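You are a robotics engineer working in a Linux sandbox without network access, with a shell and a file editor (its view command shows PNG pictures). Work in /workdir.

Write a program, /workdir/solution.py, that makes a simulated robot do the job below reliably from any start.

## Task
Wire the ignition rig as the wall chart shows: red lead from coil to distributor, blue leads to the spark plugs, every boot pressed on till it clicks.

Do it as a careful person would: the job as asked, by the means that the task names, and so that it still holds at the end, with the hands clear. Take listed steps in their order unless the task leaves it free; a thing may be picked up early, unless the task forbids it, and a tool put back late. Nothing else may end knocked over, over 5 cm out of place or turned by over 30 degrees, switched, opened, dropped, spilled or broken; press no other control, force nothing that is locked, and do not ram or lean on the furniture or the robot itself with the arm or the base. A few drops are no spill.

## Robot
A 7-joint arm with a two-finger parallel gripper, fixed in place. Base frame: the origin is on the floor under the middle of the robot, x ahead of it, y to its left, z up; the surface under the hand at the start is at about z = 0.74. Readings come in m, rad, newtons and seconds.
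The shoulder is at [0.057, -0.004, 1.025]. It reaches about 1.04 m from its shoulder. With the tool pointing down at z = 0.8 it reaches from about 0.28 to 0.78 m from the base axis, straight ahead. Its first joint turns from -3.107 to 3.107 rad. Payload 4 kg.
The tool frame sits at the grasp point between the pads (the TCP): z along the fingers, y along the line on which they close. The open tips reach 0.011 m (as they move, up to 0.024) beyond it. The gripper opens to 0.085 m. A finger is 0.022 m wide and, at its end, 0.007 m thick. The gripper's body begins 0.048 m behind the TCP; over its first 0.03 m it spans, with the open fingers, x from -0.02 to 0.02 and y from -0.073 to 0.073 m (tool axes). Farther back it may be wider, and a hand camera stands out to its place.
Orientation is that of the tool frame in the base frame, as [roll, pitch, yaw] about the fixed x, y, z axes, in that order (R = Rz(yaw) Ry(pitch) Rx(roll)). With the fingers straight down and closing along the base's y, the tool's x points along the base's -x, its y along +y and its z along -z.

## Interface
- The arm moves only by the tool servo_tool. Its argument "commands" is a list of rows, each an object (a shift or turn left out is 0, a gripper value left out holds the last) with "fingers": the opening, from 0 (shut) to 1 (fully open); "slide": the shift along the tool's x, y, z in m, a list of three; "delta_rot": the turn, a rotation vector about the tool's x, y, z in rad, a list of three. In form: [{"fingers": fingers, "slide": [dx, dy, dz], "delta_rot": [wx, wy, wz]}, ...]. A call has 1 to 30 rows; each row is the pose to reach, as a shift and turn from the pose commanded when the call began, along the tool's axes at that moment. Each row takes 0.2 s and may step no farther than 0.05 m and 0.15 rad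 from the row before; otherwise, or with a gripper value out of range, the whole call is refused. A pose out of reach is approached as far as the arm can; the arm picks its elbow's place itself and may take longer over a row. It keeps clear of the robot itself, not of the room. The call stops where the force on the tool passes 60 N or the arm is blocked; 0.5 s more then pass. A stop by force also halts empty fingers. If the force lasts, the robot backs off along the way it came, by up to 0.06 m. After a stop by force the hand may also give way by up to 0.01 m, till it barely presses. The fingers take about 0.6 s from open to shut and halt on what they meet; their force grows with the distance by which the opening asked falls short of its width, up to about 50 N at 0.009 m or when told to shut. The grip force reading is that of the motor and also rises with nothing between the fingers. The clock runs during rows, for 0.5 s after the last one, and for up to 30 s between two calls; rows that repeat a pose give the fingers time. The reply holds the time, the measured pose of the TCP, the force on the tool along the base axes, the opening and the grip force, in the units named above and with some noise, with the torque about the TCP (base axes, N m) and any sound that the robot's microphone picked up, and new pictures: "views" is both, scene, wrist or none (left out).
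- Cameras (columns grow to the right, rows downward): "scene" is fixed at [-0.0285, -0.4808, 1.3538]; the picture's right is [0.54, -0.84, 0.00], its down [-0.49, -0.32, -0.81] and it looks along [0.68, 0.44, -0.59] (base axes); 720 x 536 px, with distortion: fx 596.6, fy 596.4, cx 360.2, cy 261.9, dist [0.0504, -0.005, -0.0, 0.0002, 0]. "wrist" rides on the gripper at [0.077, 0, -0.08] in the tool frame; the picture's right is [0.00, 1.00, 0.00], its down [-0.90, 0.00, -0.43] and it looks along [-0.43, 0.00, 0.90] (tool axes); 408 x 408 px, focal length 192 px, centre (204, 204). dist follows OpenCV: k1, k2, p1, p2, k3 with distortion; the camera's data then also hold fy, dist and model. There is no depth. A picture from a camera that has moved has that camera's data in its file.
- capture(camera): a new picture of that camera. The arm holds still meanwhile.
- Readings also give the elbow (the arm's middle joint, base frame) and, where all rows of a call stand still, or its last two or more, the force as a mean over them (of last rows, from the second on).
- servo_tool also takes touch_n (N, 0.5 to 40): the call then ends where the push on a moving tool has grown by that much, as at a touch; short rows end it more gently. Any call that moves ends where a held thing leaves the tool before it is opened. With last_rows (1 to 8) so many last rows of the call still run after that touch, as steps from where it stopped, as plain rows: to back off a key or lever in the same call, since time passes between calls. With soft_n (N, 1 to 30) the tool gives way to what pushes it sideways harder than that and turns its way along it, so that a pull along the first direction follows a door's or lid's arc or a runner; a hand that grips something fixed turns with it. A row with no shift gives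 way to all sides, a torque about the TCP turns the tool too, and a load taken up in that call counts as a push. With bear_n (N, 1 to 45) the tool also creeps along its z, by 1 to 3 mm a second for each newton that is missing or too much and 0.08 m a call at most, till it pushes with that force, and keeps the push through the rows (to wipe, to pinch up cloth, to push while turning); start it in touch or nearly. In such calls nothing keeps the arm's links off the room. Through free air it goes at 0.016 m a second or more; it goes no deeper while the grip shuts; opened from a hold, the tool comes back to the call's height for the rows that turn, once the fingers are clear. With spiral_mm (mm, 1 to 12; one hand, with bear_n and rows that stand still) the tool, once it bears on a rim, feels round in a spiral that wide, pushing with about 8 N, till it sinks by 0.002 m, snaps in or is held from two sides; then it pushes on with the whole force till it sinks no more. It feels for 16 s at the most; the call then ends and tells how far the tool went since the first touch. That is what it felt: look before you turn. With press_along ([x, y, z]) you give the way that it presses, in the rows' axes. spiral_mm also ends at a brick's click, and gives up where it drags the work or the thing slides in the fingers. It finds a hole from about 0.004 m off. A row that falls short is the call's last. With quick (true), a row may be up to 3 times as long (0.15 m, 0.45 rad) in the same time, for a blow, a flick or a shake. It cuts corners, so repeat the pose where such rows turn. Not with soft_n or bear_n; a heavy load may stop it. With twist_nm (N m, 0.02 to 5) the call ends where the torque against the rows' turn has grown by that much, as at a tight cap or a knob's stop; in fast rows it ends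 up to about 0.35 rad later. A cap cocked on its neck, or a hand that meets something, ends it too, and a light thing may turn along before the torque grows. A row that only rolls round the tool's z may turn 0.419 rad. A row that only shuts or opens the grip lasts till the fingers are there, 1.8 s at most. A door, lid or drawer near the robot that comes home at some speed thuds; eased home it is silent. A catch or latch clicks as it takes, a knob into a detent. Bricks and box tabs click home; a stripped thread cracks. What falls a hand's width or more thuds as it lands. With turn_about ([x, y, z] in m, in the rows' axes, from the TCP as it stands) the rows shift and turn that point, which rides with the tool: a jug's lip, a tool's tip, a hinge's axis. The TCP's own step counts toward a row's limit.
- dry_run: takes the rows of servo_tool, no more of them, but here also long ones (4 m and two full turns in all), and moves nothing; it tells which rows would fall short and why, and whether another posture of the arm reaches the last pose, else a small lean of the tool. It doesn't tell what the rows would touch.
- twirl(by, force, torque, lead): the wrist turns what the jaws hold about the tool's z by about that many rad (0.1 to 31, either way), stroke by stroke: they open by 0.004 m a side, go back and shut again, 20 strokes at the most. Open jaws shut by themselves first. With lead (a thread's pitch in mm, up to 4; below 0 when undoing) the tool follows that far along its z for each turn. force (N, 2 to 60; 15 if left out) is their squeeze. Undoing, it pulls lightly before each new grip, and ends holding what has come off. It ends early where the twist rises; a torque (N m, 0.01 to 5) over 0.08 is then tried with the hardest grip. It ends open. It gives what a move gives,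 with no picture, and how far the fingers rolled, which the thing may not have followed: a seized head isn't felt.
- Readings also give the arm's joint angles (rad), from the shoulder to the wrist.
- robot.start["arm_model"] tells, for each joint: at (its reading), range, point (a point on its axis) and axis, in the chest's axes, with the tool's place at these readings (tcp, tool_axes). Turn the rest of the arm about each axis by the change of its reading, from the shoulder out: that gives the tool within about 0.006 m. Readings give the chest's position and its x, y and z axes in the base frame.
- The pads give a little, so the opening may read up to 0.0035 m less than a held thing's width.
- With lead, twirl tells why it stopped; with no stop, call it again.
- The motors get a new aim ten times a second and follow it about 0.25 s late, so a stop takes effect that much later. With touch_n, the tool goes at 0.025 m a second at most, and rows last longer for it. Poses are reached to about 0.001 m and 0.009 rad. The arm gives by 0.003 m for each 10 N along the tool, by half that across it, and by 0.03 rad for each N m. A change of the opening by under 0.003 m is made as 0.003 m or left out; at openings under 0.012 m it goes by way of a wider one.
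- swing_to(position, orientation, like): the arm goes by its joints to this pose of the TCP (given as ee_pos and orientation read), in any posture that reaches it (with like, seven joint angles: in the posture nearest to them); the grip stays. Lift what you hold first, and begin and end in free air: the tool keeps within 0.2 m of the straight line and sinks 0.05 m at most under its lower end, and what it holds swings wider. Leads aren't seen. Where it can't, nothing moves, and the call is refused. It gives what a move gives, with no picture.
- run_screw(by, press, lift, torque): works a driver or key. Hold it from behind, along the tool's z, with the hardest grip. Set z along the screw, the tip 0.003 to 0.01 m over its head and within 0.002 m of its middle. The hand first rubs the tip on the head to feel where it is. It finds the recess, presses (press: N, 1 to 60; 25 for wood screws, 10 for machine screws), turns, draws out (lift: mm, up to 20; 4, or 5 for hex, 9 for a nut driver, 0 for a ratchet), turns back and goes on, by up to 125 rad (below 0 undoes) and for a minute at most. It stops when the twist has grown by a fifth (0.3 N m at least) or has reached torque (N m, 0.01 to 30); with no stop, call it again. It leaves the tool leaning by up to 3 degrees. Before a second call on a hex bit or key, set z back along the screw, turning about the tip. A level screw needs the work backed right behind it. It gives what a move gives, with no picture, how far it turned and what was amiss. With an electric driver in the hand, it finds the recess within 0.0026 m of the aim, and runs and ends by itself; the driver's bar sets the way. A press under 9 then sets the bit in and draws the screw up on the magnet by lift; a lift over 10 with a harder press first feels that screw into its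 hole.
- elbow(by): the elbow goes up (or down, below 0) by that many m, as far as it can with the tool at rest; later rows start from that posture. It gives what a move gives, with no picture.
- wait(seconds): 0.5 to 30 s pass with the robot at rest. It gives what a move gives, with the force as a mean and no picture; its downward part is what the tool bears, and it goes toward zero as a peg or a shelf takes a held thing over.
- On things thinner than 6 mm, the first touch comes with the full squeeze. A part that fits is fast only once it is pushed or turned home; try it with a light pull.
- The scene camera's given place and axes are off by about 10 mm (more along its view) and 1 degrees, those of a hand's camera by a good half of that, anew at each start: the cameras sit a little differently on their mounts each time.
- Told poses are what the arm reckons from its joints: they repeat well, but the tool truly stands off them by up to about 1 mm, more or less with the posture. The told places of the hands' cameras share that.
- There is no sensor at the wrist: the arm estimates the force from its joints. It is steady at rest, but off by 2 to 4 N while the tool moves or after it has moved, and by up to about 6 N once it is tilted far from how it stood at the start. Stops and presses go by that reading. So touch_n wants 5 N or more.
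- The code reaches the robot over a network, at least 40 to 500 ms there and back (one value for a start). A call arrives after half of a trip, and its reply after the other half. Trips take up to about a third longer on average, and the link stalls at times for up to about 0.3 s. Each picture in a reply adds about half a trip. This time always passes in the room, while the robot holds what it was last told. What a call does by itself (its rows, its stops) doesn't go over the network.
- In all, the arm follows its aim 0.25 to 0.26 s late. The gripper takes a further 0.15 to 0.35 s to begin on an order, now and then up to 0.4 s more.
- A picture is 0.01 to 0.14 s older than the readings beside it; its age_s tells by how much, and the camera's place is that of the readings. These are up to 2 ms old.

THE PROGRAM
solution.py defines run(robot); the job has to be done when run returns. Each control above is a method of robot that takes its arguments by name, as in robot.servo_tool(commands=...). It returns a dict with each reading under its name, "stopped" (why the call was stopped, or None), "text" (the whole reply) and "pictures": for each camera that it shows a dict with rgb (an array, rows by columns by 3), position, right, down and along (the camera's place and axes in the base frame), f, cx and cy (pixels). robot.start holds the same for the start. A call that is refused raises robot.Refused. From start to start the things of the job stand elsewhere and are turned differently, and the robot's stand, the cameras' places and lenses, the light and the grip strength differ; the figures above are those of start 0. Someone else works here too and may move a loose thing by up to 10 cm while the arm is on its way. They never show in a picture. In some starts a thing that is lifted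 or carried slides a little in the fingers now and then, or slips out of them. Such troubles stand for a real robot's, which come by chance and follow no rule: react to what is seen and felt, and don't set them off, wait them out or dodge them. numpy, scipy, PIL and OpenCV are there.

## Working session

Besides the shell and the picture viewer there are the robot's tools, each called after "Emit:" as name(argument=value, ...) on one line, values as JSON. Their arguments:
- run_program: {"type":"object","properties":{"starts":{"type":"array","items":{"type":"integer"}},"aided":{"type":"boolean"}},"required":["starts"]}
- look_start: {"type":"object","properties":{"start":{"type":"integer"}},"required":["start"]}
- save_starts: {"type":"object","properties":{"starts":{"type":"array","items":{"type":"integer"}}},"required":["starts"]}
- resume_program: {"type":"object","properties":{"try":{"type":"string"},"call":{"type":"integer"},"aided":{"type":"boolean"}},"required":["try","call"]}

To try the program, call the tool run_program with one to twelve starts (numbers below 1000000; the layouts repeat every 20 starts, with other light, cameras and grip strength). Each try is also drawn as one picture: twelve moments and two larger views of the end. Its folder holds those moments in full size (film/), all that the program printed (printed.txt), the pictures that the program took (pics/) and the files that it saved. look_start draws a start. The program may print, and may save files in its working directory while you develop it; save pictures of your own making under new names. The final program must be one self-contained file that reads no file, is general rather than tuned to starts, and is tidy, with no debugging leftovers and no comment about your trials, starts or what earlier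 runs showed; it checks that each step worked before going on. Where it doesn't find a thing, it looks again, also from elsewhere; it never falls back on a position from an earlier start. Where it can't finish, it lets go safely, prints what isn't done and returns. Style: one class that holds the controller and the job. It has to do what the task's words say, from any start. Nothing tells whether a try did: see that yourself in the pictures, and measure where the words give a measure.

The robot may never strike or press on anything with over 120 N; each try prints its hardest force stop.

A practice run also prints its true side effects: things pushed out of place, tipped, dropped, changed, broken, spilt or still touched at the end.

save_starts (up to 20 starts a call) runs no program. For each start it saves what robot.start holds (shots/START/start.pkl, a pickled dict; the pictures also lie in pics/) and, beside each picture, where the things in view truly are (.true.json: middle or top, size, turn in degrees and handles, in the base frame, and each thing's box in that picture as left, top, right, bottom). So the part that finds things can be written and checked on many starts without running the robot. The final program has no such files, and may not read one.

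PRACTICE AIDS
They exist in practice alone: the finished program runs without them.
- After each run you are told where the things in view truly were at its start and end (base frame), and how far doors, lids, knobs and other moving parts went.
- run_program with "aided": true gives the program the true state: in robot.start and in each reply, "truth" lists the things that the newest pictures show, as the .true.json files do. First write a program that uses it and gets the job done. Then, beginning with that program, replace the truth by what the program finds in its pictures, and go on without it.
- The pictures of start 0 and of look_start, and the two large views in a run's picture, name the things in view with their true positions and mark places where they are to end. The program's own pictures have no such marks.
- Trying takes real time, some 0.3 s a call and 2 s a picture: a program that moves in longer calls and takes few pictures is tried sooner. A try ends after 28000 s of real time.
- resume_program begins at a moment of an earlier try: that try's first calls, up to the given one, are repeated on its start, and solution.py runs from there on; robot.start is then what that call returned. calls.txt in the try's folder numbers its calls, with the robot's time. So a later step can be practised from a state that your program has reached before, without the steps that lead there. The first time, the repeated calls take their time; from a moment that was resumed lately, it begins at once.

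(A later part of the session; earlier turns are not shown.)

View /tmp/m0.png

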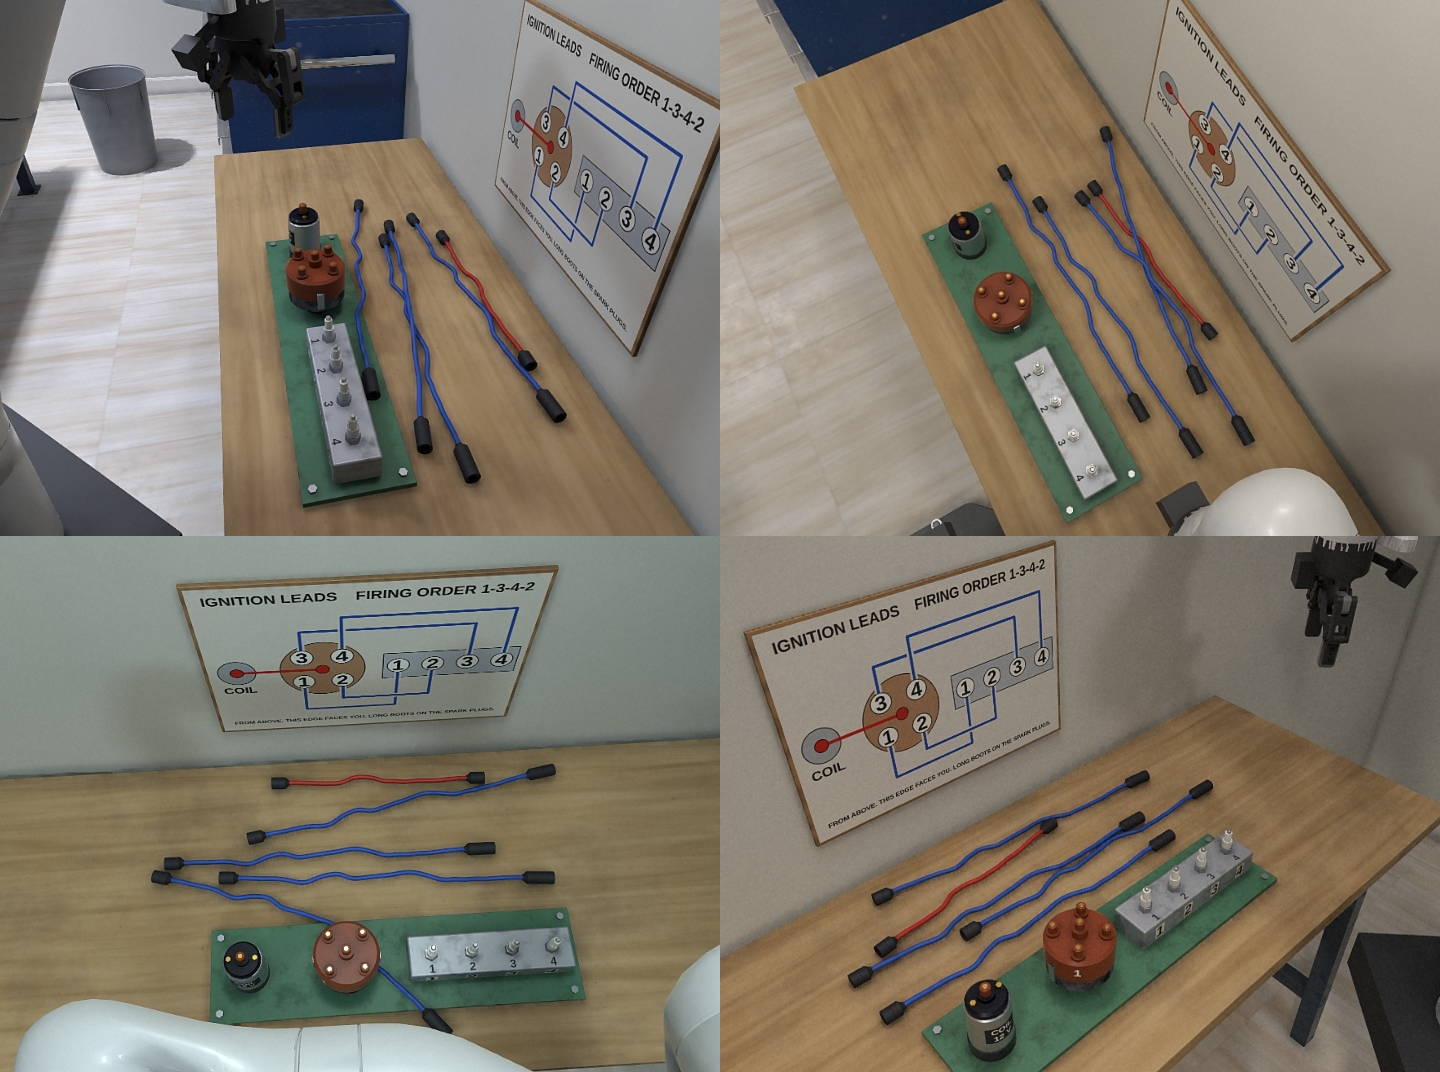

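View /tmp/m1.png

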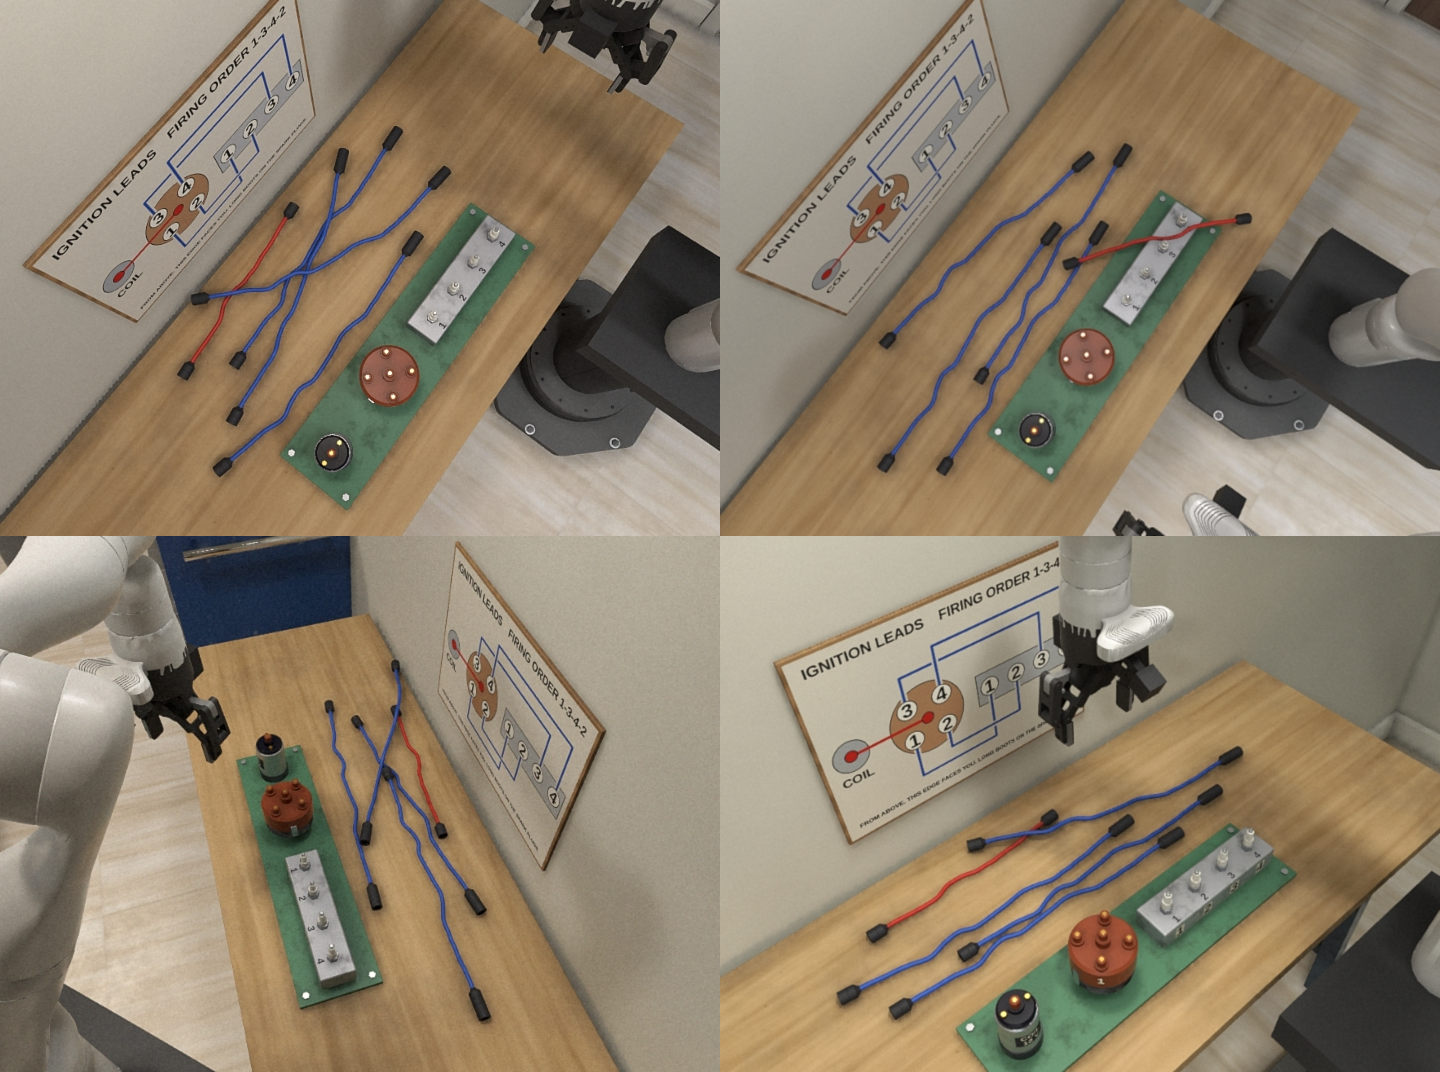

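View /tmp/m2.png

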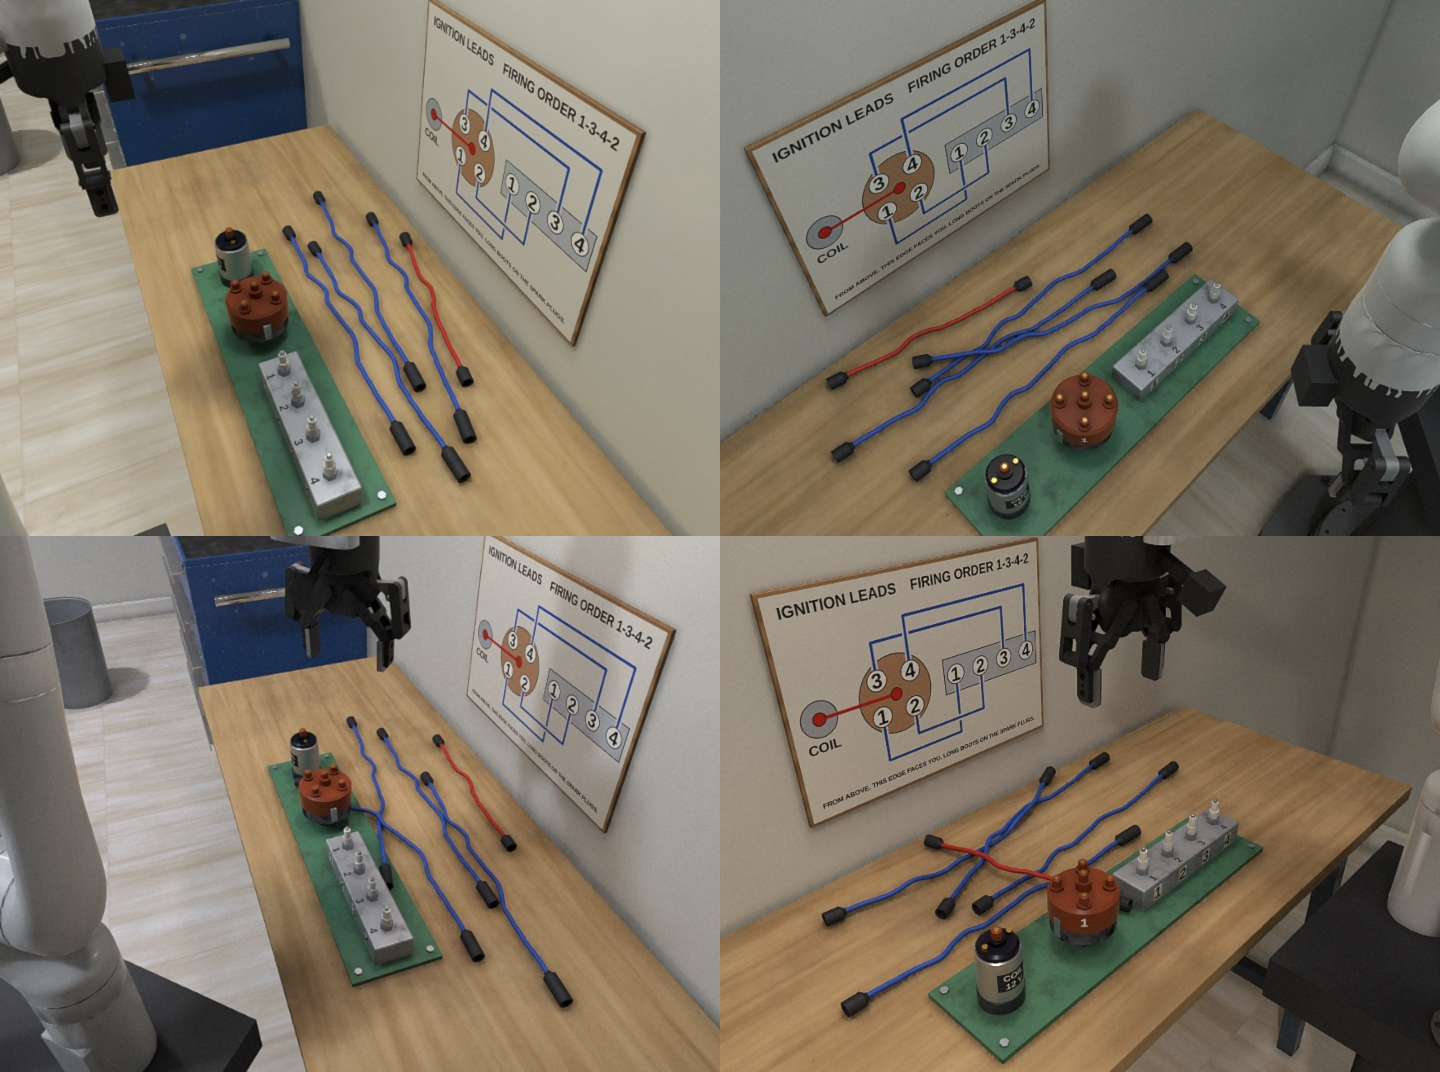

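View /tmp/m3.png

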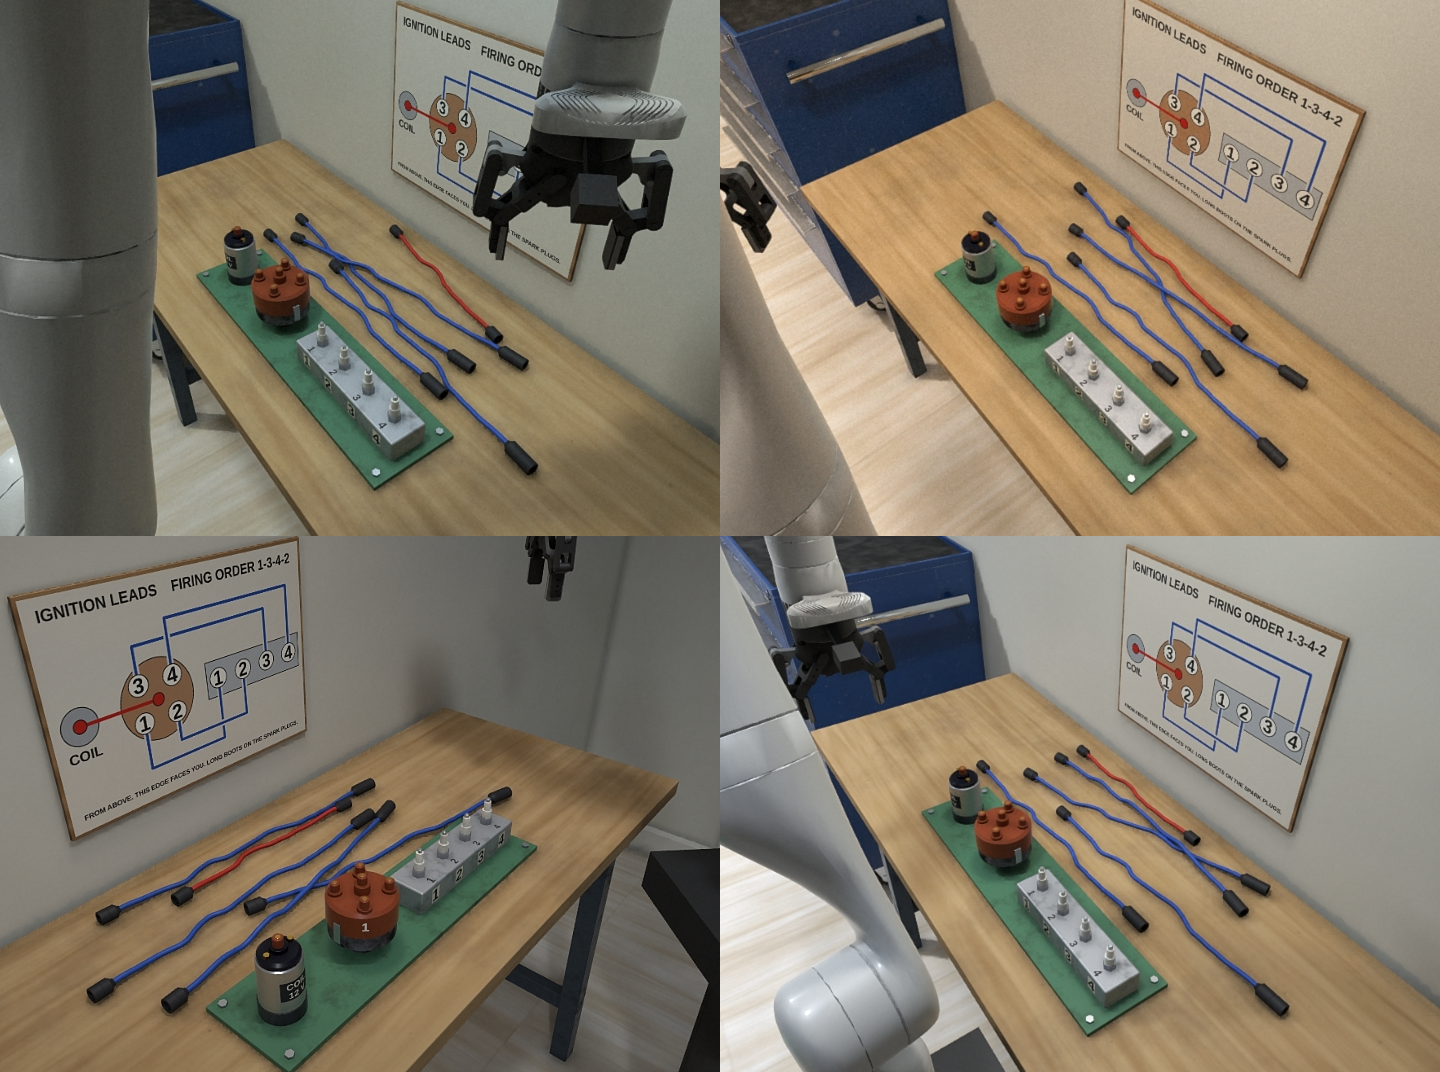

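View /tmp/m4.png

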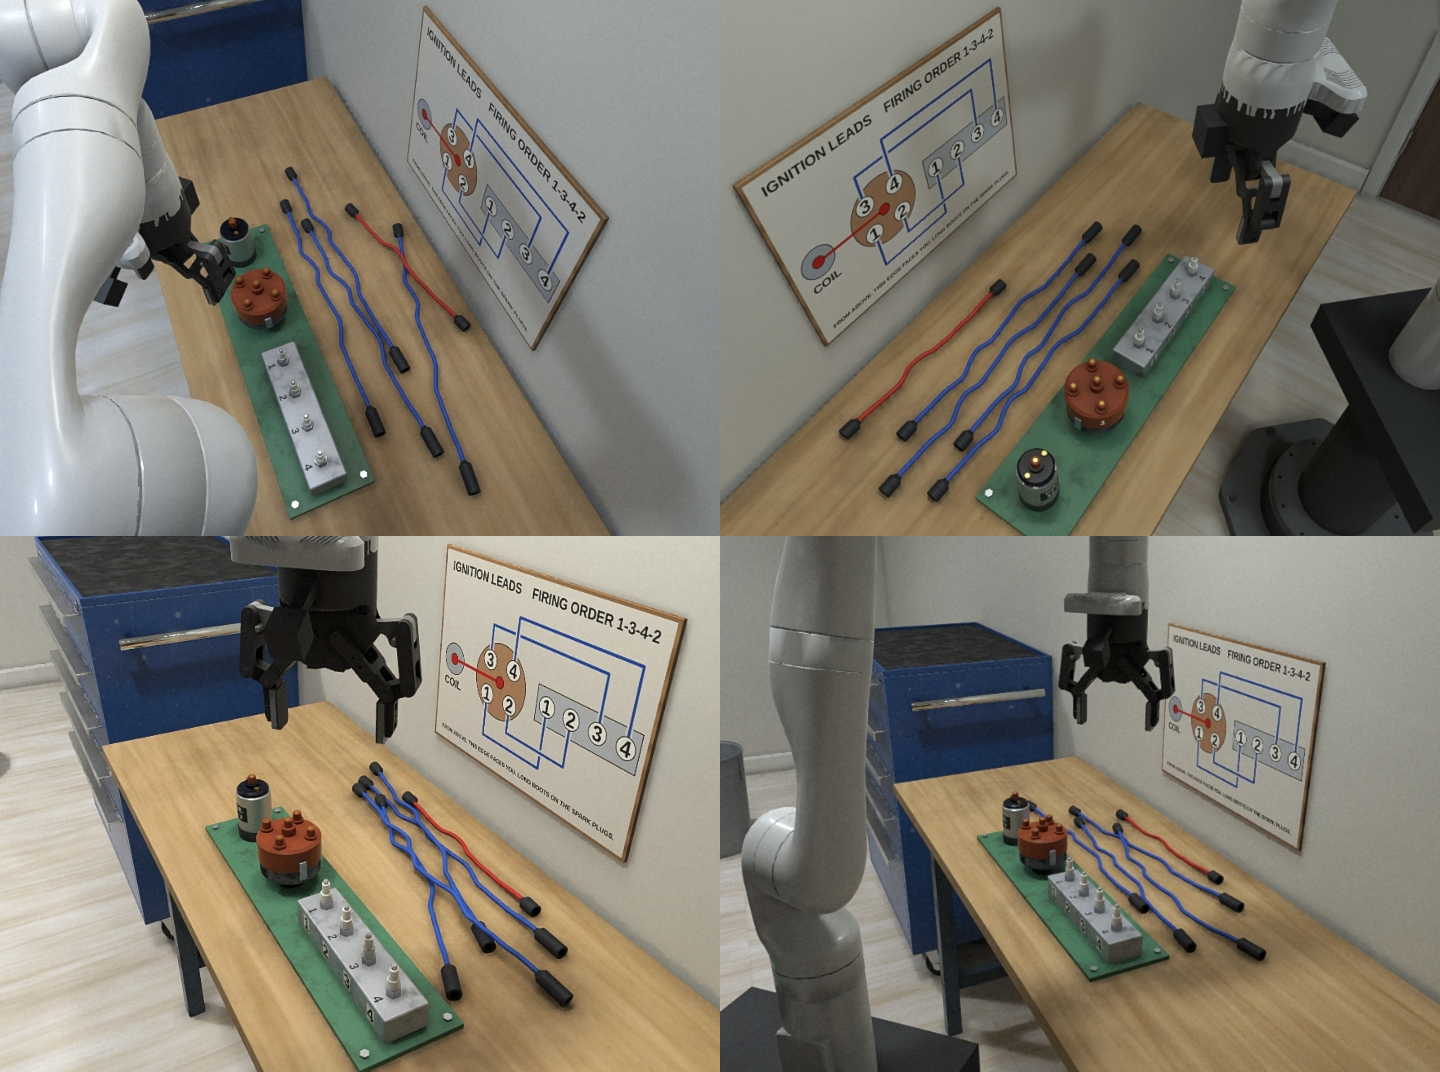

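```bash
cd /workdir; python3 -c "
import json,pickle,numpy as np
for s in range(20):
    d=pickle.load(open(f'shots/{s}/start.pkl','rb'))
    t=json.load(open(f'shots/{s}/pics/000_scene.true.json'))['things']
    print('---',s,d['ee_pos'],d['orientation'],'chest',d['chest position'],'sh',d['arm_model']['point'][1],'cam',d['pictures']['scene']['position'], d['pictures']['wrist']['f'], d['joint angles'])
    L=None
    for x in t:
        if 'corners' in x:
            c=np.array(x['corners']); print(' ',x['name'][:4], 'len %.3f'%max(np.linalg.norm(a-b) for a in c for b in c),end=' ')
        else: print(x['name'].split()[2],x['centre'],x.get('yaw'),x.get('tilt'),end='; ')
        if x is t[-1] or 'corners' in t[t.index(x)+1]: print()
"
```

```text
--- 0 [0.4933, 0.0208, 1.0521] [-3.141, 0.0, 3.141] chest [-0.0001, 0.0, 1.0247] sh [0.0568, -0.0043, 0.0] cam [-0.0285 -0.4808  1.3538] 191.9 [-0.634, 0.517, -1.11, 1.449, 0.461, 1.459, 2.669]
  red  len 0.282 short [0.801, -0.114, 0.749] -42.0 90; short [0.597, -0.345, 0.749] -42.0 90; 
  blue len 0.421 short [0.808, 0.072, 0.749] -60.0 90; long [0.436, -0.192, 0.757] -49.0 90; 
  blue len 0.421 short [0.734, -0.032, 0.749] -50.0 90; long [0.401, -0.345, 0.749] -44.0 90; 
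  blue len 0.422 short [0.778, -0.016, 0.749] -52.0 90; long [0.408, -0.285, 0.749] 124.0 92; 
  blue len 0.423 short [0.824, -0.041, 0.749] -39.0 90; long [0.538, -0.398, 0.749] -39.0 90; 
--- 1 [0.0071, -0.3765, 1.1246] [-3.14, 0.0, 3.14] chest [0.0001, 0.0, 1.0246] sh [0.0547, 0.0005, 0.0] cam [ 0.0927 -0.2893  1.7864] 191.9 [-1.672, 0.155, 0.051, 1.435, -0.007, 1.55, -1.421]
  red  len 0.283 short [0.526, -0.586, 0.749] -85.0 90; short [0.219, -0.622, 0.749] -83.0 90; 
  blue len 0.422 short [0.626, -0.461, 0.749] -90.0 90; long [0.169, -0.46, 0.749] -90.0 90; 
  blue len 0.422 short [0.543, -0.487, 0.749] -88.0 90; long [0.086, -0.503, 0.749] -88.0 90; 
  blue len 0.421 short [0.519, -0.557, 0.749] -85.0 88; long [0.064, -0.583, 0.749] -93.0 90; 
  blue len 0.423 short [0.61, -0.655, 0.749] 76.0 90; long [0.163, -0.563, 0.749] -98.0 90; 
--- 2 [0.4298, 0.1636, 1.1004] [3.141, 0.0, -3.14] chest [0.0003, -0.0001, 1.0247] sh [0.0583, -0.0051, 0.0] cam [0.339  0.0958 1.7587] 191.9 [-0.326, 0.401, -1.121, 1.41, 0.36, 1.55, 2.375]
  red  len 0.282 short [0.765, -0.218, 0.749] -47.0 90; short [0.54, -0.428, 0.749] -47.0 90; 
  blue len 0.411 short [0.786, 0.01, 0.749] -61.0 90; long [0.354, -0.093, 0.751] -105.0 86; 
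  blue len 0.422 short [0.713, -0.054, 0.749] -49.0 90; long [0.369, -0.356, 0.749] -49.0 90; 
  blue len 0.422 short [0.79, -0.017, 0.749] -46.0 90; long [0.462, -0.335, 0.749] -46.0 90; 
  blue len 0.422 short [0.728, -0.128, 0.749] -35.0 90; long [0.468, -0.503, 0.749] -35.0 90; 
--- 3 [0.2168, -0.4059, 1.0255] [-3.14, 0.0, -3.14] chest [-0.0001, 0.0, 1.0248] sh [0.055, -0.002, 0.0] cam [0.4939 0.5105 1.4737] 191.9 [-1.185, 0.321, 0.028, 1.536, -0.009, 1.283, -1.925]
  red  len 0.282 short [0.784, -0.067, 0.749] -38.0 90; short [0.597, -0.312, 0.749] -37.0 90; 
  blue len 0.422 short [0.749, 0.029, 0.749] -46.0 90; long [0.42, -0.288, 0.749] -46.0 90; 
  blue len 0.422 short [0.678, -0.099, 0.749] -46.0 90; long [0.351, -0.417, 0.749] -46.0 90; 
  blue len 0.423 short [0.803, -0.019, 0.749] -47.0 90; long [0.466, -0.329, 0.749] -47.0 90; 
  blue len 0.422 short [0.813, -0.154, 0.749] -51.0 90; long [0.457, -0.44, 0.749] -51.0 90; 
--- 4 [0.0037, -0.376, 1.1039] [3.141, 0.0, 3.141] chest [-0.0, 0.0, 1.0248] sh [0.0547, 0.0008, 0.0] cam [ 0.4923 -0.3221  1.7523] 191.9 [-1.723, 0.161, 0.0, 1.494, 0.0, 1.487, -1.417]
  red  len 0.282 short [0.578, -0.613, 0.749] -83.0 90; short [0.272, -0.65, 0.749] -83.0 90; 
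  blue len 0.421 short [0.652, -0.473, 0.749] -103.0 90; long [0.197, -0.451, 0.749] -87.0 90; 
  blue len 0.413 short [0.478, -0.671, 0.75] -143.0 86; long [0.073, -0.483, 0.749] -95.0 90; 
  blue len 0.420 short [0.585, -0.506, 0.749] 100.0 90; long [0.149, -0.637, 0.749] -66.0 89; 
  blue len 0.422 short [0.517, -0.558, 0.749] -85.0 90; long [0.061, -0.592, 0.749] -85.0 90; 
--- 5 [0.494, -0.1345, 1.0268] [-3.141, 0.0, 3.142] chest [-0.0, 0.0, 1.0249] sh [0.0613, -0.0052, 0.0] cam [ 0.4305 -0.3186  1.7835] 191.9 [0.236, 0.435, 0.822, 1.487, -0.321, 1.358, -2.536]
  red  len 0.278 short [-0.001, -0.268, 0.77] -42.0 72; short [0.228, -0.466, 0.754] 30.0 71; 
  blue len 0.421 short [0.614, -0.44, 0.749] -88.0 90; long [0.158, -0.46, 0.749] -86.0 90; 
  blue len 0.423 short [0.469, -0.478, 0.749] -86.0 90; long [0.012, -0.507, 0.749] -86.0 90; 
  blue len 0.422 short [0.664, -0.52, 0.749] -88.0 90; long [0.207, -0.527, 0.749] -91.0 90; 
  blue len 0.421 short [0.512, -0.643, 0.749] -94.0 90; long [0.064, -0.559, 0.749] -102.0 90; 
--- 6 [0.4353, 0.0464, 1.0737] [3.14, 0.002, 3.141] chest [-0.0, -0.0002, 1.0249] sh [0.0562, -0.0038, 0.0] cam [ 0.054  -0.4226  1.6551] 191.9 [-0.794, 0.461, -1.379, 1.562, 0.454, 1.492, 2.539]
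  red  len 0.282 short [0.915, -0.046, 0.749] -49.0 90; short [0.68, -0.245, 0.749] -50.0 90; 
  blue len 0.423 short [0.864, 0.086, 0.749] -54.0 90; long [0.506, -0.198, 0.749] -50.0 90; 
  blue len 0.420 short [1.044, 0.017, 0.75] -61.0 87; long [0.614, -0.128, 0.749] 110.0 92; 
  blue len 0.422 short [0.852, 0.013, 0.749] -38.0 90; long [0.573, -0.349, 0.749] -38.0 90; 
  blue len 0.422 short [0.752, -0.105, 0.749] -46.0 91; long [0.417, -0.415, 0.749] -47.0 90; 
--- 7 [0.486, 0.2432, 1.0451] [3.141, 0.0, -3.142] chest [-0.0001, 0.0001, 1.0246] sh [0.0614, -0.0052, 0.0] cam [-0.0057  0.667   1.6107] 191.9 [0.26, 0.48, -0.429, 1.278, 0.195, 1.426, 2.466]
  red  len 0.283 short [0.601, 0.544, 0.749] -2.0 90; short [0.608, 0.235, 0.749] 5.0 91; 
  blue len 0.422 short [0.483, 0.576, 0.749] -4.0 90; long [0.453, 0.12, 0.749] -4.0 90; 
  blue len 0.422 short [0.493, 0.465, 0.749] -2.0 90; long [0.475, 0.008, 0.749] -2.0 90; 
  blue len 0.423 short [0.544, 0.617, 0.749] -9.0 90; long [0.521, 0.161, 0.749] 2.0 90; 
  blue len 0.420 short [0.639, 0.351, 0.75] -44.0 83; long [0.514, -0.085, 0.749] -4.0 90; 
--- 8 [0.2006, 0.3871, 1.0996] [3.14, 0.0, 3.142] chest [-0.0001, -0.0, 1.0247] sh [0.065, -0.0019, 0.0] cam [ 0.2119 -0.2059  1.4498] 191.9 [1.208, 0.236, -0.016, 1.415, 0.002, 1.491, 1.92]
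  red  len 0.282 short [0.649, 0.557, 0.749] -13.0 90; short [0.585, 0.255, 0.749] -11.0 90; 
  blue len 0.422 short [0.467, 0.659, 0.749] -1.0 90; long [0.46, 0.202, 0.749] -1.0 90; 
  blue len 0.422 short [0.493, 0.599, 0.749] 1.0 90; long [0.503, 0.142, 0.749] 1.0 90; 
  blue len 0.422 short [0.555, 0.739, 0.749] -4.0 90; long [0.52, 0.283, 0.749] -4.0 90; 
  blue len 0.422 short [0.619, 0.635, 0.749] -7.0 90; long [0.542, 0.185, 0.749] -12.0 90; 
--- 9 [0.43, 0.1625, 1.0844] [-3.142, 0.0, -3.141] chest [-0.0001, 0.0002, 1.0246] sh [0.0583, -0.0051, 0.0] cam [0.6509 0.4312 1.6403] 191.9 [-0.321, 0.398, -1.089, 1.456, 0.353, 1.497, 2.382]
  red  len 0.282 short [0.988, -0.074, 0.749] -56.0 90; short [0.734, -0.248, 0.749] -56.0 90; 
  blue len 0.422 short [0.85, 0.059, 0.749] -48.0 90; long [0.519, -0.257, 0.749] -47.0 90; 
  blue len 0.416 short [0.871, -0.105, 0.75] -91.0 85; long [0.475, -0.317, 0.749] -47.0 90; 
  blue len 0.422 short [0.957, 0.034, 0.749] -50.0 90; long [0.605, -0.258, 0.749] -50.0 90; 
  blue len 0.422 short [0.867, -0.063, 0.749] -46.0 90; long [0.538, -0.38, 0.749] -46.0 90; 
--- 10 [0.44, -0.1325, 1.1155] [3.141, 0.0, -3.14] chest [-0.0001, 0.0, 1.0247] sh [0.0604, -0.0054, 0.0] cam [-0.127  -0.433   1.4312] 191.9 [0.068, 0.22, 0.534, 1.408, -0.112, 1.543, -2.683]
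  red  len 0.282 short [0.832, -0.131, 0.749] -49.0 90; short [0.6, -0.334, 0.749] -49.0 90; 
  blue len 0.419 short [0.823, 0.062, 0.749] -49.0 90; long [0.441, -0.185, 0.757] -62.0 90; 
  blue len 0.406 short [0.588, 0.045, 0.757] -6.0 90; long [0.379, -0.34, 0.749] -48.0 90; 
  blue len 0.422 short [0.808, -0.017, 0.749] -46.0 90; long [0.478, -0.333, 0.749] -46.0 90; 
  blue len 0.423 short [0.703, -0.154, 0.749] -48.0 90; long [0.362, -0.458, 0.749] -48.0 90; 
--- 11 [0.3115, 0.338, 1.0995] [3.14, 0.0, 3.14] chest [-0.0002, -0.0, 1.025] sh [0.0646, -0.0028, 0.0] cam [-0.0996  0.8223  1.349 ] 191.9 [1.016, 0.257, 0.12, 1.388, -0.031, 1.499, 2.244]
  red  len 0.282 short [0.647, 0.36, 0.749] 100.0 88; short [0.35, 0.279, 0.757] 115.0 94; 
  blue len 0.422 short [0.46, 0.603, 0.749] -1.0 90; long [0.45, 0.146, 0.749] -1.0 90; 
  blue len 0.423 short [0.486, 0.398, 0.749] 3.0 90; long [0.527, -0.058, 0.749] 7.0 90; 
  blue len 0.409 short [0.608, 0.545, 0.749] 172.0 90; long [0.666, 0.107, 0.75] 30.0 89; 
  blue len 0.417 short [0.517, 0.437, 0.75] 20.0 87; long [0.639, 0.002, 0.749] 7.0 90; 
--- 12 [0.3158, -0.3342, 1.1015] [-3.141, 0.002, 3.141] chest [0.0, 0.0002, 1.0247] sh [0.057, -0.0044, 0.0] cam [-0.1389 -0.231   1.4209] 191.9 [-0.597, 0.264, 0.443, 1.393, -0.113, 1.51, -2.107]
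  red  len 0.282 short [0.833, -0.151, 0.749] -55.0 90; short [0.58, -0.328, 0.749] -55.0 90; 
  blue len 0.422 short [0.785, 0.082, 0.749] -45.0 90; long [0.463, -0.243, 0.749] -45.0 90; 
  blue len 0.423 short [0.708, -0.059, 0.749] -49.0 90; long [0.362, -0.357, 0.749] -49.0 90; 
  blue len 0.422 short [0.846, 0.036, 0.749] -47.0 90; long [0.516, -0.279, 0.749] -38.0 90; 
  blue len 0.421 short [0.784, 0.028, 0.75] -36.0 87; long [0.535, -0.355, 0.749] -37.0 90; 
--- 13 [0.3979, 0.2297, 1.1291] [3.14, 0.0, -3.14] chest [-0.0001, 0.0001, 1.025] sh [0.0625, -0.0048, 0.0] cam [-0.0275 -0.1849  1.6113] 191.9 [0.483, 0.232, -0.147, 1.33, 0.033, 1.583, 2.517]
  red  len 0.283 short [0.843, -0.184, 0.749] -50.0 90; short [0.607, -0.382, 0.749] -50.0 90; 
  blue len 0.422 short [0.832, 0.07, 0.749] -43.0 90; long [0.519, -0.262, 0.749] -43.0 90; 
  blue len 0.422 short [0.74, -0.102, 0.749] -47.0 90; long [0.404, -0.412, 0.749] -47.0 90; 
  blue len 0.420 short [0.931, -0.094, 0.749] -51.0 90; long [0.545, -0.336, 0.749] -58.0 90; 
  blue len 0.422 short [0.815, -0.097, 0.749] 141.0 90; long [0.531, -0.457, 0.749] -39.0 90; 
--- 14 [0.3007, -0.3475, 1.0765] [-3.141, 0.0, -3.141] chest [0.0001, -0.0, 1.0248] sh [0.0557, -0.0033, 0.0] cam [0.6612 0.6861 1.3544] 191.9 [-0.92, 0.267, 0.066, 1.447, -0.017, 1.429, -2.155]
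  red  len 0.282 short [0.83, -0.072, 0.749] -42.0 90; short [0.606, -0.283, 0.749] -51.0 90; 
  blue len 0.423 short [0.814, 0.11, 0.749] -42.0 90; long [0.54, -0.256, 0.75] 148.0 91; 
  blue len 0.422 short [0.733, -0.043, 0.749] -61.0 90; long [0.348, -0.29, 0.751] -65.0 85; 
  blue len 0.422 short [0.899, 0.088, 0.749] -45.0 90; long [0.578, -0.238, 0.749] -43.0 90; 
  blue len 0.422 short [0.92, -0.043, 0.749] -50.0 90; long [0.569, -0.336, 0.749] -50.0 90; 
--- 15 [0.5238, -0.1435, 1.0262] [3.142, 0.0, -3.142] chest [0.0, -0.0001, 1.0248] sh [0.0608, -0.0053, 0.0] cam [-0.2636  0.0112  1.4598] 191.9 [0.152, 0.497, 0.747, 1.375, -0.335, 1.395, -2.55]
  red  len 0.282 short [0.581, -0.577, 0.749] -89.0 90; short [0.273, -0.583, 0.749] -89.0 90; 
  blue len 0.422 short [0.645, -0.387, 0.749] -89.0 90; long [0.188, -0.396, 0.749] -89.0 90; 
  blue len 0.422 short [0.442, -0.44, 0.749] -88.0 90; long [-0.015, -0.46, 0.749] -87.0 90; 
  blue len 0.421 short [0.573, -0.451, 0.749] -77.0 90; long [0.139, -0.592, 0.749] -74.0 90; 
  blue len 0.421 short [0.584, -0.527, 0.749] 102.0 90; long [0.128, -0.54, 0.749] -99.0 90; 
--- 16 [0.4579, -0.0459, 1.0602] [3.138, 0.0, -3.14] chest [-0.0001, -0.0001, 1.0248] sh [0.0646, 0.0027, 0.0] cam [ 0.1804 -0.3855  1.6242] 191.9 [2.101, -0.768, 1.401, 1.585, 0.757, 1.677, 2.48]
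  red  len 0.282 short [0.871, -0.088, 0.75] -35.0 88; short [0.714, -0.352, 0.749] -34.0 88; 
  blue len 0.423 short [0.831, 0.035, 0.749] -47.0 90; long [0.498, -0.278, 0.749] -47.0 90; 
  blue len 0.422 short [0.804, -0.024, 0.749] -41.0 90; long [0.502, -0.367, 0.749] -41.0 90; 
  blue len 0.421 short [0.914, 0.064, 0.749] -42.0 90; long [0.61, -0.277, 0.749] -42.0 90; 
  blue len 0.423 short [0.858, -0.187, 0.749] -61.0 90; long [0.473, -0.434, 0.749] -54.0 90; 
--- 17 [0.419, -0.032, 1.1229] [-3.142, 0.002, -3.142] chest [-0.0002, 0.0001, 1.0247] sh [0.0649, 0.0022, 0.0] cam [0.6693 0.4355 1.6111] 191.9 [1.998, -0.614, 1.323, 1.524, 0.606, 1.751, 2.538]
  red  len 0.282 short [0.91, -0.04, 0.749] -47.0 90; short [0.684, -0.249, 0.749] -47.0 90; 
  blue len 0.423 short [0.791, 0.07, 0.749] -46.0 90; long [0.46, -0.246, 0.749] -46.0 90; 
  blue len 0.422 short [0.754, 0.007, 0.749] -44.0 90; long [0.437, -0.323, 0.749] -44.0 90; 
  blue len 0.422 short [0.854, 0.052, 0.749] -45.0 90; long [0.531, -0.272, 0.749] -45.0 90; 
  blue len 0.422 short [0.831, -0.023, 0.749] -45.0 90; long [0.505, -0.343, 0.749] -45.0 90; 
--- 18 [0.4144, -0.1398, 1.1082] [3.141, -0.002, 3.142] chest [0.0001, 0.0001, 1.0247] sh [0.0604, -0.0054, 0.0] cam [-0.0846 -0.306   1.3545] 191.9 [0.077, 0.168, 0.559, 1.494, -0.087, 1.506, -2.662]
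  red  len 0.282 short [0.897, -0.111, 0.749] -46.0 90; short [0.675, -0.325, 0.749] -46.0 90; 
  blue len 0.416 short [0.899, -0.022, 0.75] -60.0 85; long [0.51, -0.25, 0.749] -70.0 90; 
  blue len 0.418 short [0.871, -0.068, 0.75] -62.0 92; long [0.532, -0.364, 0.753] -85.0 80; 
  blue len 0.421 short [0.982, -0.029, 0.749] -53.0 90; long [0.599, -0.275, 0.749] -61.0 90; 
  blue len 0.423 short [0.928, -0.026, 0.749] -41.0 90; long [0.612, -0.356, 0.749] -44.0 90; 
--- 19 [0.4005, -0.2264, 1.1025] [-3.142, 0.0, -3.14] chest [0.0001, 0.0, 1.0248] sh [0.0586, -0.0052, 0.0] cam [-0.4458 -0.4838  1.343 ] 191.9 [-0.269, 0.232, 0.426, 1.426, -0.094, 1.503, -2.45]
  red  len 0.282 short [0.881, -0.101, 0.749] -42.0 90; short [0.676, -0.331, 0.749] -42.0 90; 
  blue len 0.420 short [0.861, 0.101, 0.749] -37.0 90; long [0.545, -0.227, 0.749] -46.0 90; 
  blue len 0.422 short [0.813, -0.029, 0.749] -50.0 90; long [0.463, -0.322, 0.749] -50.0 90; 
  blue len 0.422 short [0.867, 0.0, 0.749] -36.0 90; long [0.599, -0.37, 0.749] -35.0 90; 
  blue len 0.418 short [0.806, -0.113, 0.75] -62.0 90; long [0.473, -0.418, 0.749] -33.0 90; 
```

```bash
mkdir -p /workdir/dev; cd /workdir; cat > dev/cam.py <<'EOF'
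import numpy as np, cv2, pickle, json
def ray(p, uv):
    uv=np.atleast_2d(np.array(uv,float))
    K=np.array([[p['f'],0,p['cx']],[0,p.get('fy',p['f']),p['cy']],[0,0,1]])
    n=cv2.undistortPoints(uv[:,None,:],K,np.array(p.get('dist',np.zeros(5)),float))[:,0]
    return n[:,:1]*np.array(p['right'])+n[:,1:]*np.array(p['down'])+np.array(p['along'])
def onz(p,uv,z):
    d=ray(p,uv); o=np.array(p['position'])
    return o+d*((z-o[2])/d[:,2:])
def proj(p,X):
    X=np.atleast_2d(X)-np.array(p['position'])
    R=np.array([p['right'],p['down'],p['along']])
    K=np.array([[p['f'],0,p['cx']],[0,p.get('fy',p['f']),p['cy']],[0,0,1]])
    return cv2.projectPoints(X@R.T,np.zeros(3),np.zeros(3),K,np.array(p.get('dist',np.zeros(5)),float))[0][:,0]
def start(s): return pickle.load(open(f'/workdir/shots/{s}/start.pkl','rb'))
EOF
cd dev; python3 -c "
from cam import *
p=start(0)['pictures']['scene']
print(onz(p,[(313,488),(403,472),(273,244)],0.75))
print(onz(p,[(215,156),(421,139),(224,530),(700,510)],0.74))
p=start(2)['pictures']['scene']
print(onz(p,[(219,402),(219,477),(560,380),(574,453)],0.75))
print(onz(p,[(246,421),(346,413),(328,399),(362,396),(329,434),(364,431),(432,411),(473,410),(515,408),(556,406)],0.82))
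from PIL import Image
M=Image.new('RGB',(1500,1000))
M.paste(Image.open('../shots/17/pics/000_scene.png').crop((420,0,670,250)).resize((750,750),Image.LANCZOS),(0,0))
M.paste(Image.open('../shots/18/pics/000_scene.png').crop((180,0,480,400)).resize((750,1000),Image.LANCZOS),(750,0))
M.save('/tmp/a.png')
"
```

```text
[[ 0.27948849 -0.22116437  0.75      ]
 [ 0.35198686 -0.29672106  0.75      ]
 [ 0.63661308  0.12959918  0.75      ]]
[[ 0.85779548  0.48278548  0.74      ]
 [ 1.19805652  0.1255587   0.74      ]
 [ 0.19337831 -0.16563152  0.74      ]
 [ 0.49514912 -0.58928269  0.74      ]]
[[ 0.65457541  0.03121424  0.75      ]
 [ 0.58199487  0.10320097  0.75      ]
 [ 0.3059057  -0.30613966  0.75      ]
 [ 0.23520489 -0.23272107  0.75      ]]
[[ 0.58823322  0.03079907  0.82      ]
 [ 0.49586623 -0.06075606  0.82      ]
 [ 0.52601413 -0.05944044  0.82      ]
 [ 0.49442659 -0.09141587  0.82      ]
 [ 0.49489935 -0.02608121  0.82      ]
 [ 0.46293936 -0.05814487  0.82      ]
 [ 0.41190555 -0.13542978  0.82      ]
 [ 0.37198254 -0.17114843  0.82      ]
 [ 0.33191183 -0.20879807  0.82      ]
 [ 0.29290413 -0.24561933  0.82      ]]
```

View /tmp/a.png

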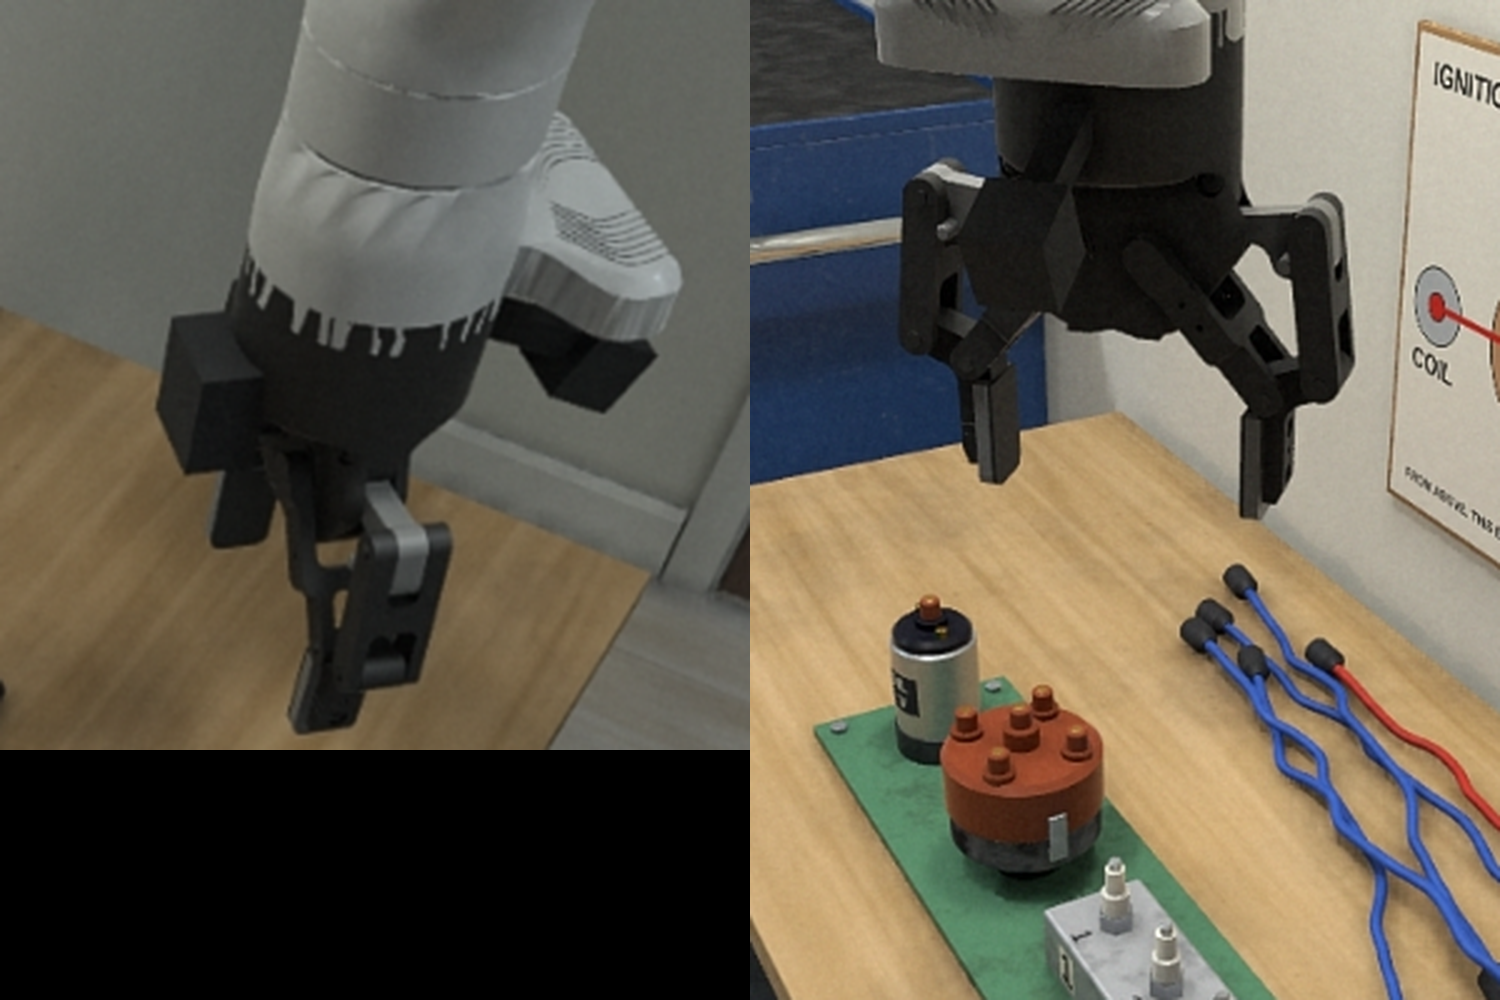

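```bash
cd /workdir; cat > dev/base.py <<'EOF'
import numpy as np, cv2, pickle, time
from scipy.spatial.transform import Rotation as Rot

Z=np.array([0,0,1.])
def unit(v): v=np.array(v,float); return v/np.linalg.norm(v)
def frame(z,x):
    z=unit(z); x=unit(np.array(x,float)-z*np.dot(x,z)); return np.column_stack([x,np.cross(z,x),z])
class B:
    def __init__(s,robot):
        s.r=robot; s.log=[]; s.take(robot.start); s.g=s.last['finger_gap']/0.085
    def take(s,rep):
        s.last=rep; s.p=np.array(rep['ee_pos']); s.R=Rot.from_euler('xyz',rep['orientation']).as_matrix()
        s.log.append(rep); return rep
    def rows(s,p,R,step=0.04,turn=0.12,g=None):
        d=s.R.T@(np.array(p)-s.p); w=Rot.from_matrix(s.R.T@R).as_rotvec()
        n=max(1,int(np.ceil(max(np.linalg.norm(d)/step,np.linalg.norm(w)/turn))))
        rows=[{'slide':list(d*i/n),'delta_rot':list(w*i/n)} for i in range(1,n+1)]
        if g is not None:
            for r in rows: r['fingers']=g
        return rows
    def move(s,p,R=None,step=0.04,turn=0.12,g=None,**kw):
        R=s.R if R is None else R
        while True:
            rows=s.rows(p,R,step,turn,g)
            t=time.time()
            rep=s.take(s.r.servo_tool(commands=rows[:30],**kw))
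            if rep['stopped']: print('STOP',rep['stopped'])
            if len(rows)<=30 or rep['stopped']: break
        print('move t=%.1f'%rep['time_s'],np.round(s.p,4),'err',np.round(1000*(s.p-p),1),round(Rot.from_matrix(s.R.T@R).magnitude(),3),'F',rep['contact_force'],'gap',rep['finger_gap'],'q',rep['joint angles'],'real %.1f'%(time.time()-t))
        return rep
    def grip(s,g,n=4,**kw):
        rep=s.take(s.r.servo_tool(commands=[{'fingers':g}]*n,**kw)); print('grip',g,rep['finger_gap'],rep['gripper_force'],rep['contact_force'],s.p); return rep
    def shot(s,c='wrist'):
        rep=s.r.capture(camera=c); s.log.append(rep); return rep
    def save(s,name='log.pkl'):
        pickle.dump(s.log,open(name,'wb'))
EOF
cat > dev/e1.py <<'EOF'
def run(robot):
    b=B(robot)
    u=unit([0.2795-0.6366,-0.2212-0.1296,0]); v=np.cross(Z,u)
    o=(np.array([0.352,-0.2967,0])+np.array([0.6366,0.1296,0]))/2
    print(u,v,o)
    P=lambda a,c,z:o+a*u+c*v+z*Z
    try:
        def cam(pos,look,xdir):
            # put camera at pos looking along look
            al=unit(look); up=unit(xdir-al*np.dot(xdir,al))
            z=0.9027*al+0.4303*up; R=frame(z,up)
            return pos-R@np.array([0.077,0,-0.08]),R
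        for a in (-0.15,0,0.15):
            p,R=cam(P(a,0,1.02),-Z,-v)
            rep=b.move(p,R,views='wrist')
        print(rep['text']); print(b.shot('scene').keys())
        for a in (0.15,0,-0.12):
            b.move(P(a,-0.03,0.88),frame(v-Z,-v-Z),views='both')
        b.grip(0.3,views='both')
        b.grip(0.0,views='both')
        print(robot.dry_run(commands=[{'slide':[0,0,0.8]}]))
    finally:
        b.save()
EOF
cat dev/base.py dev/e1.py > solution.py
```

```text
(no output)
```

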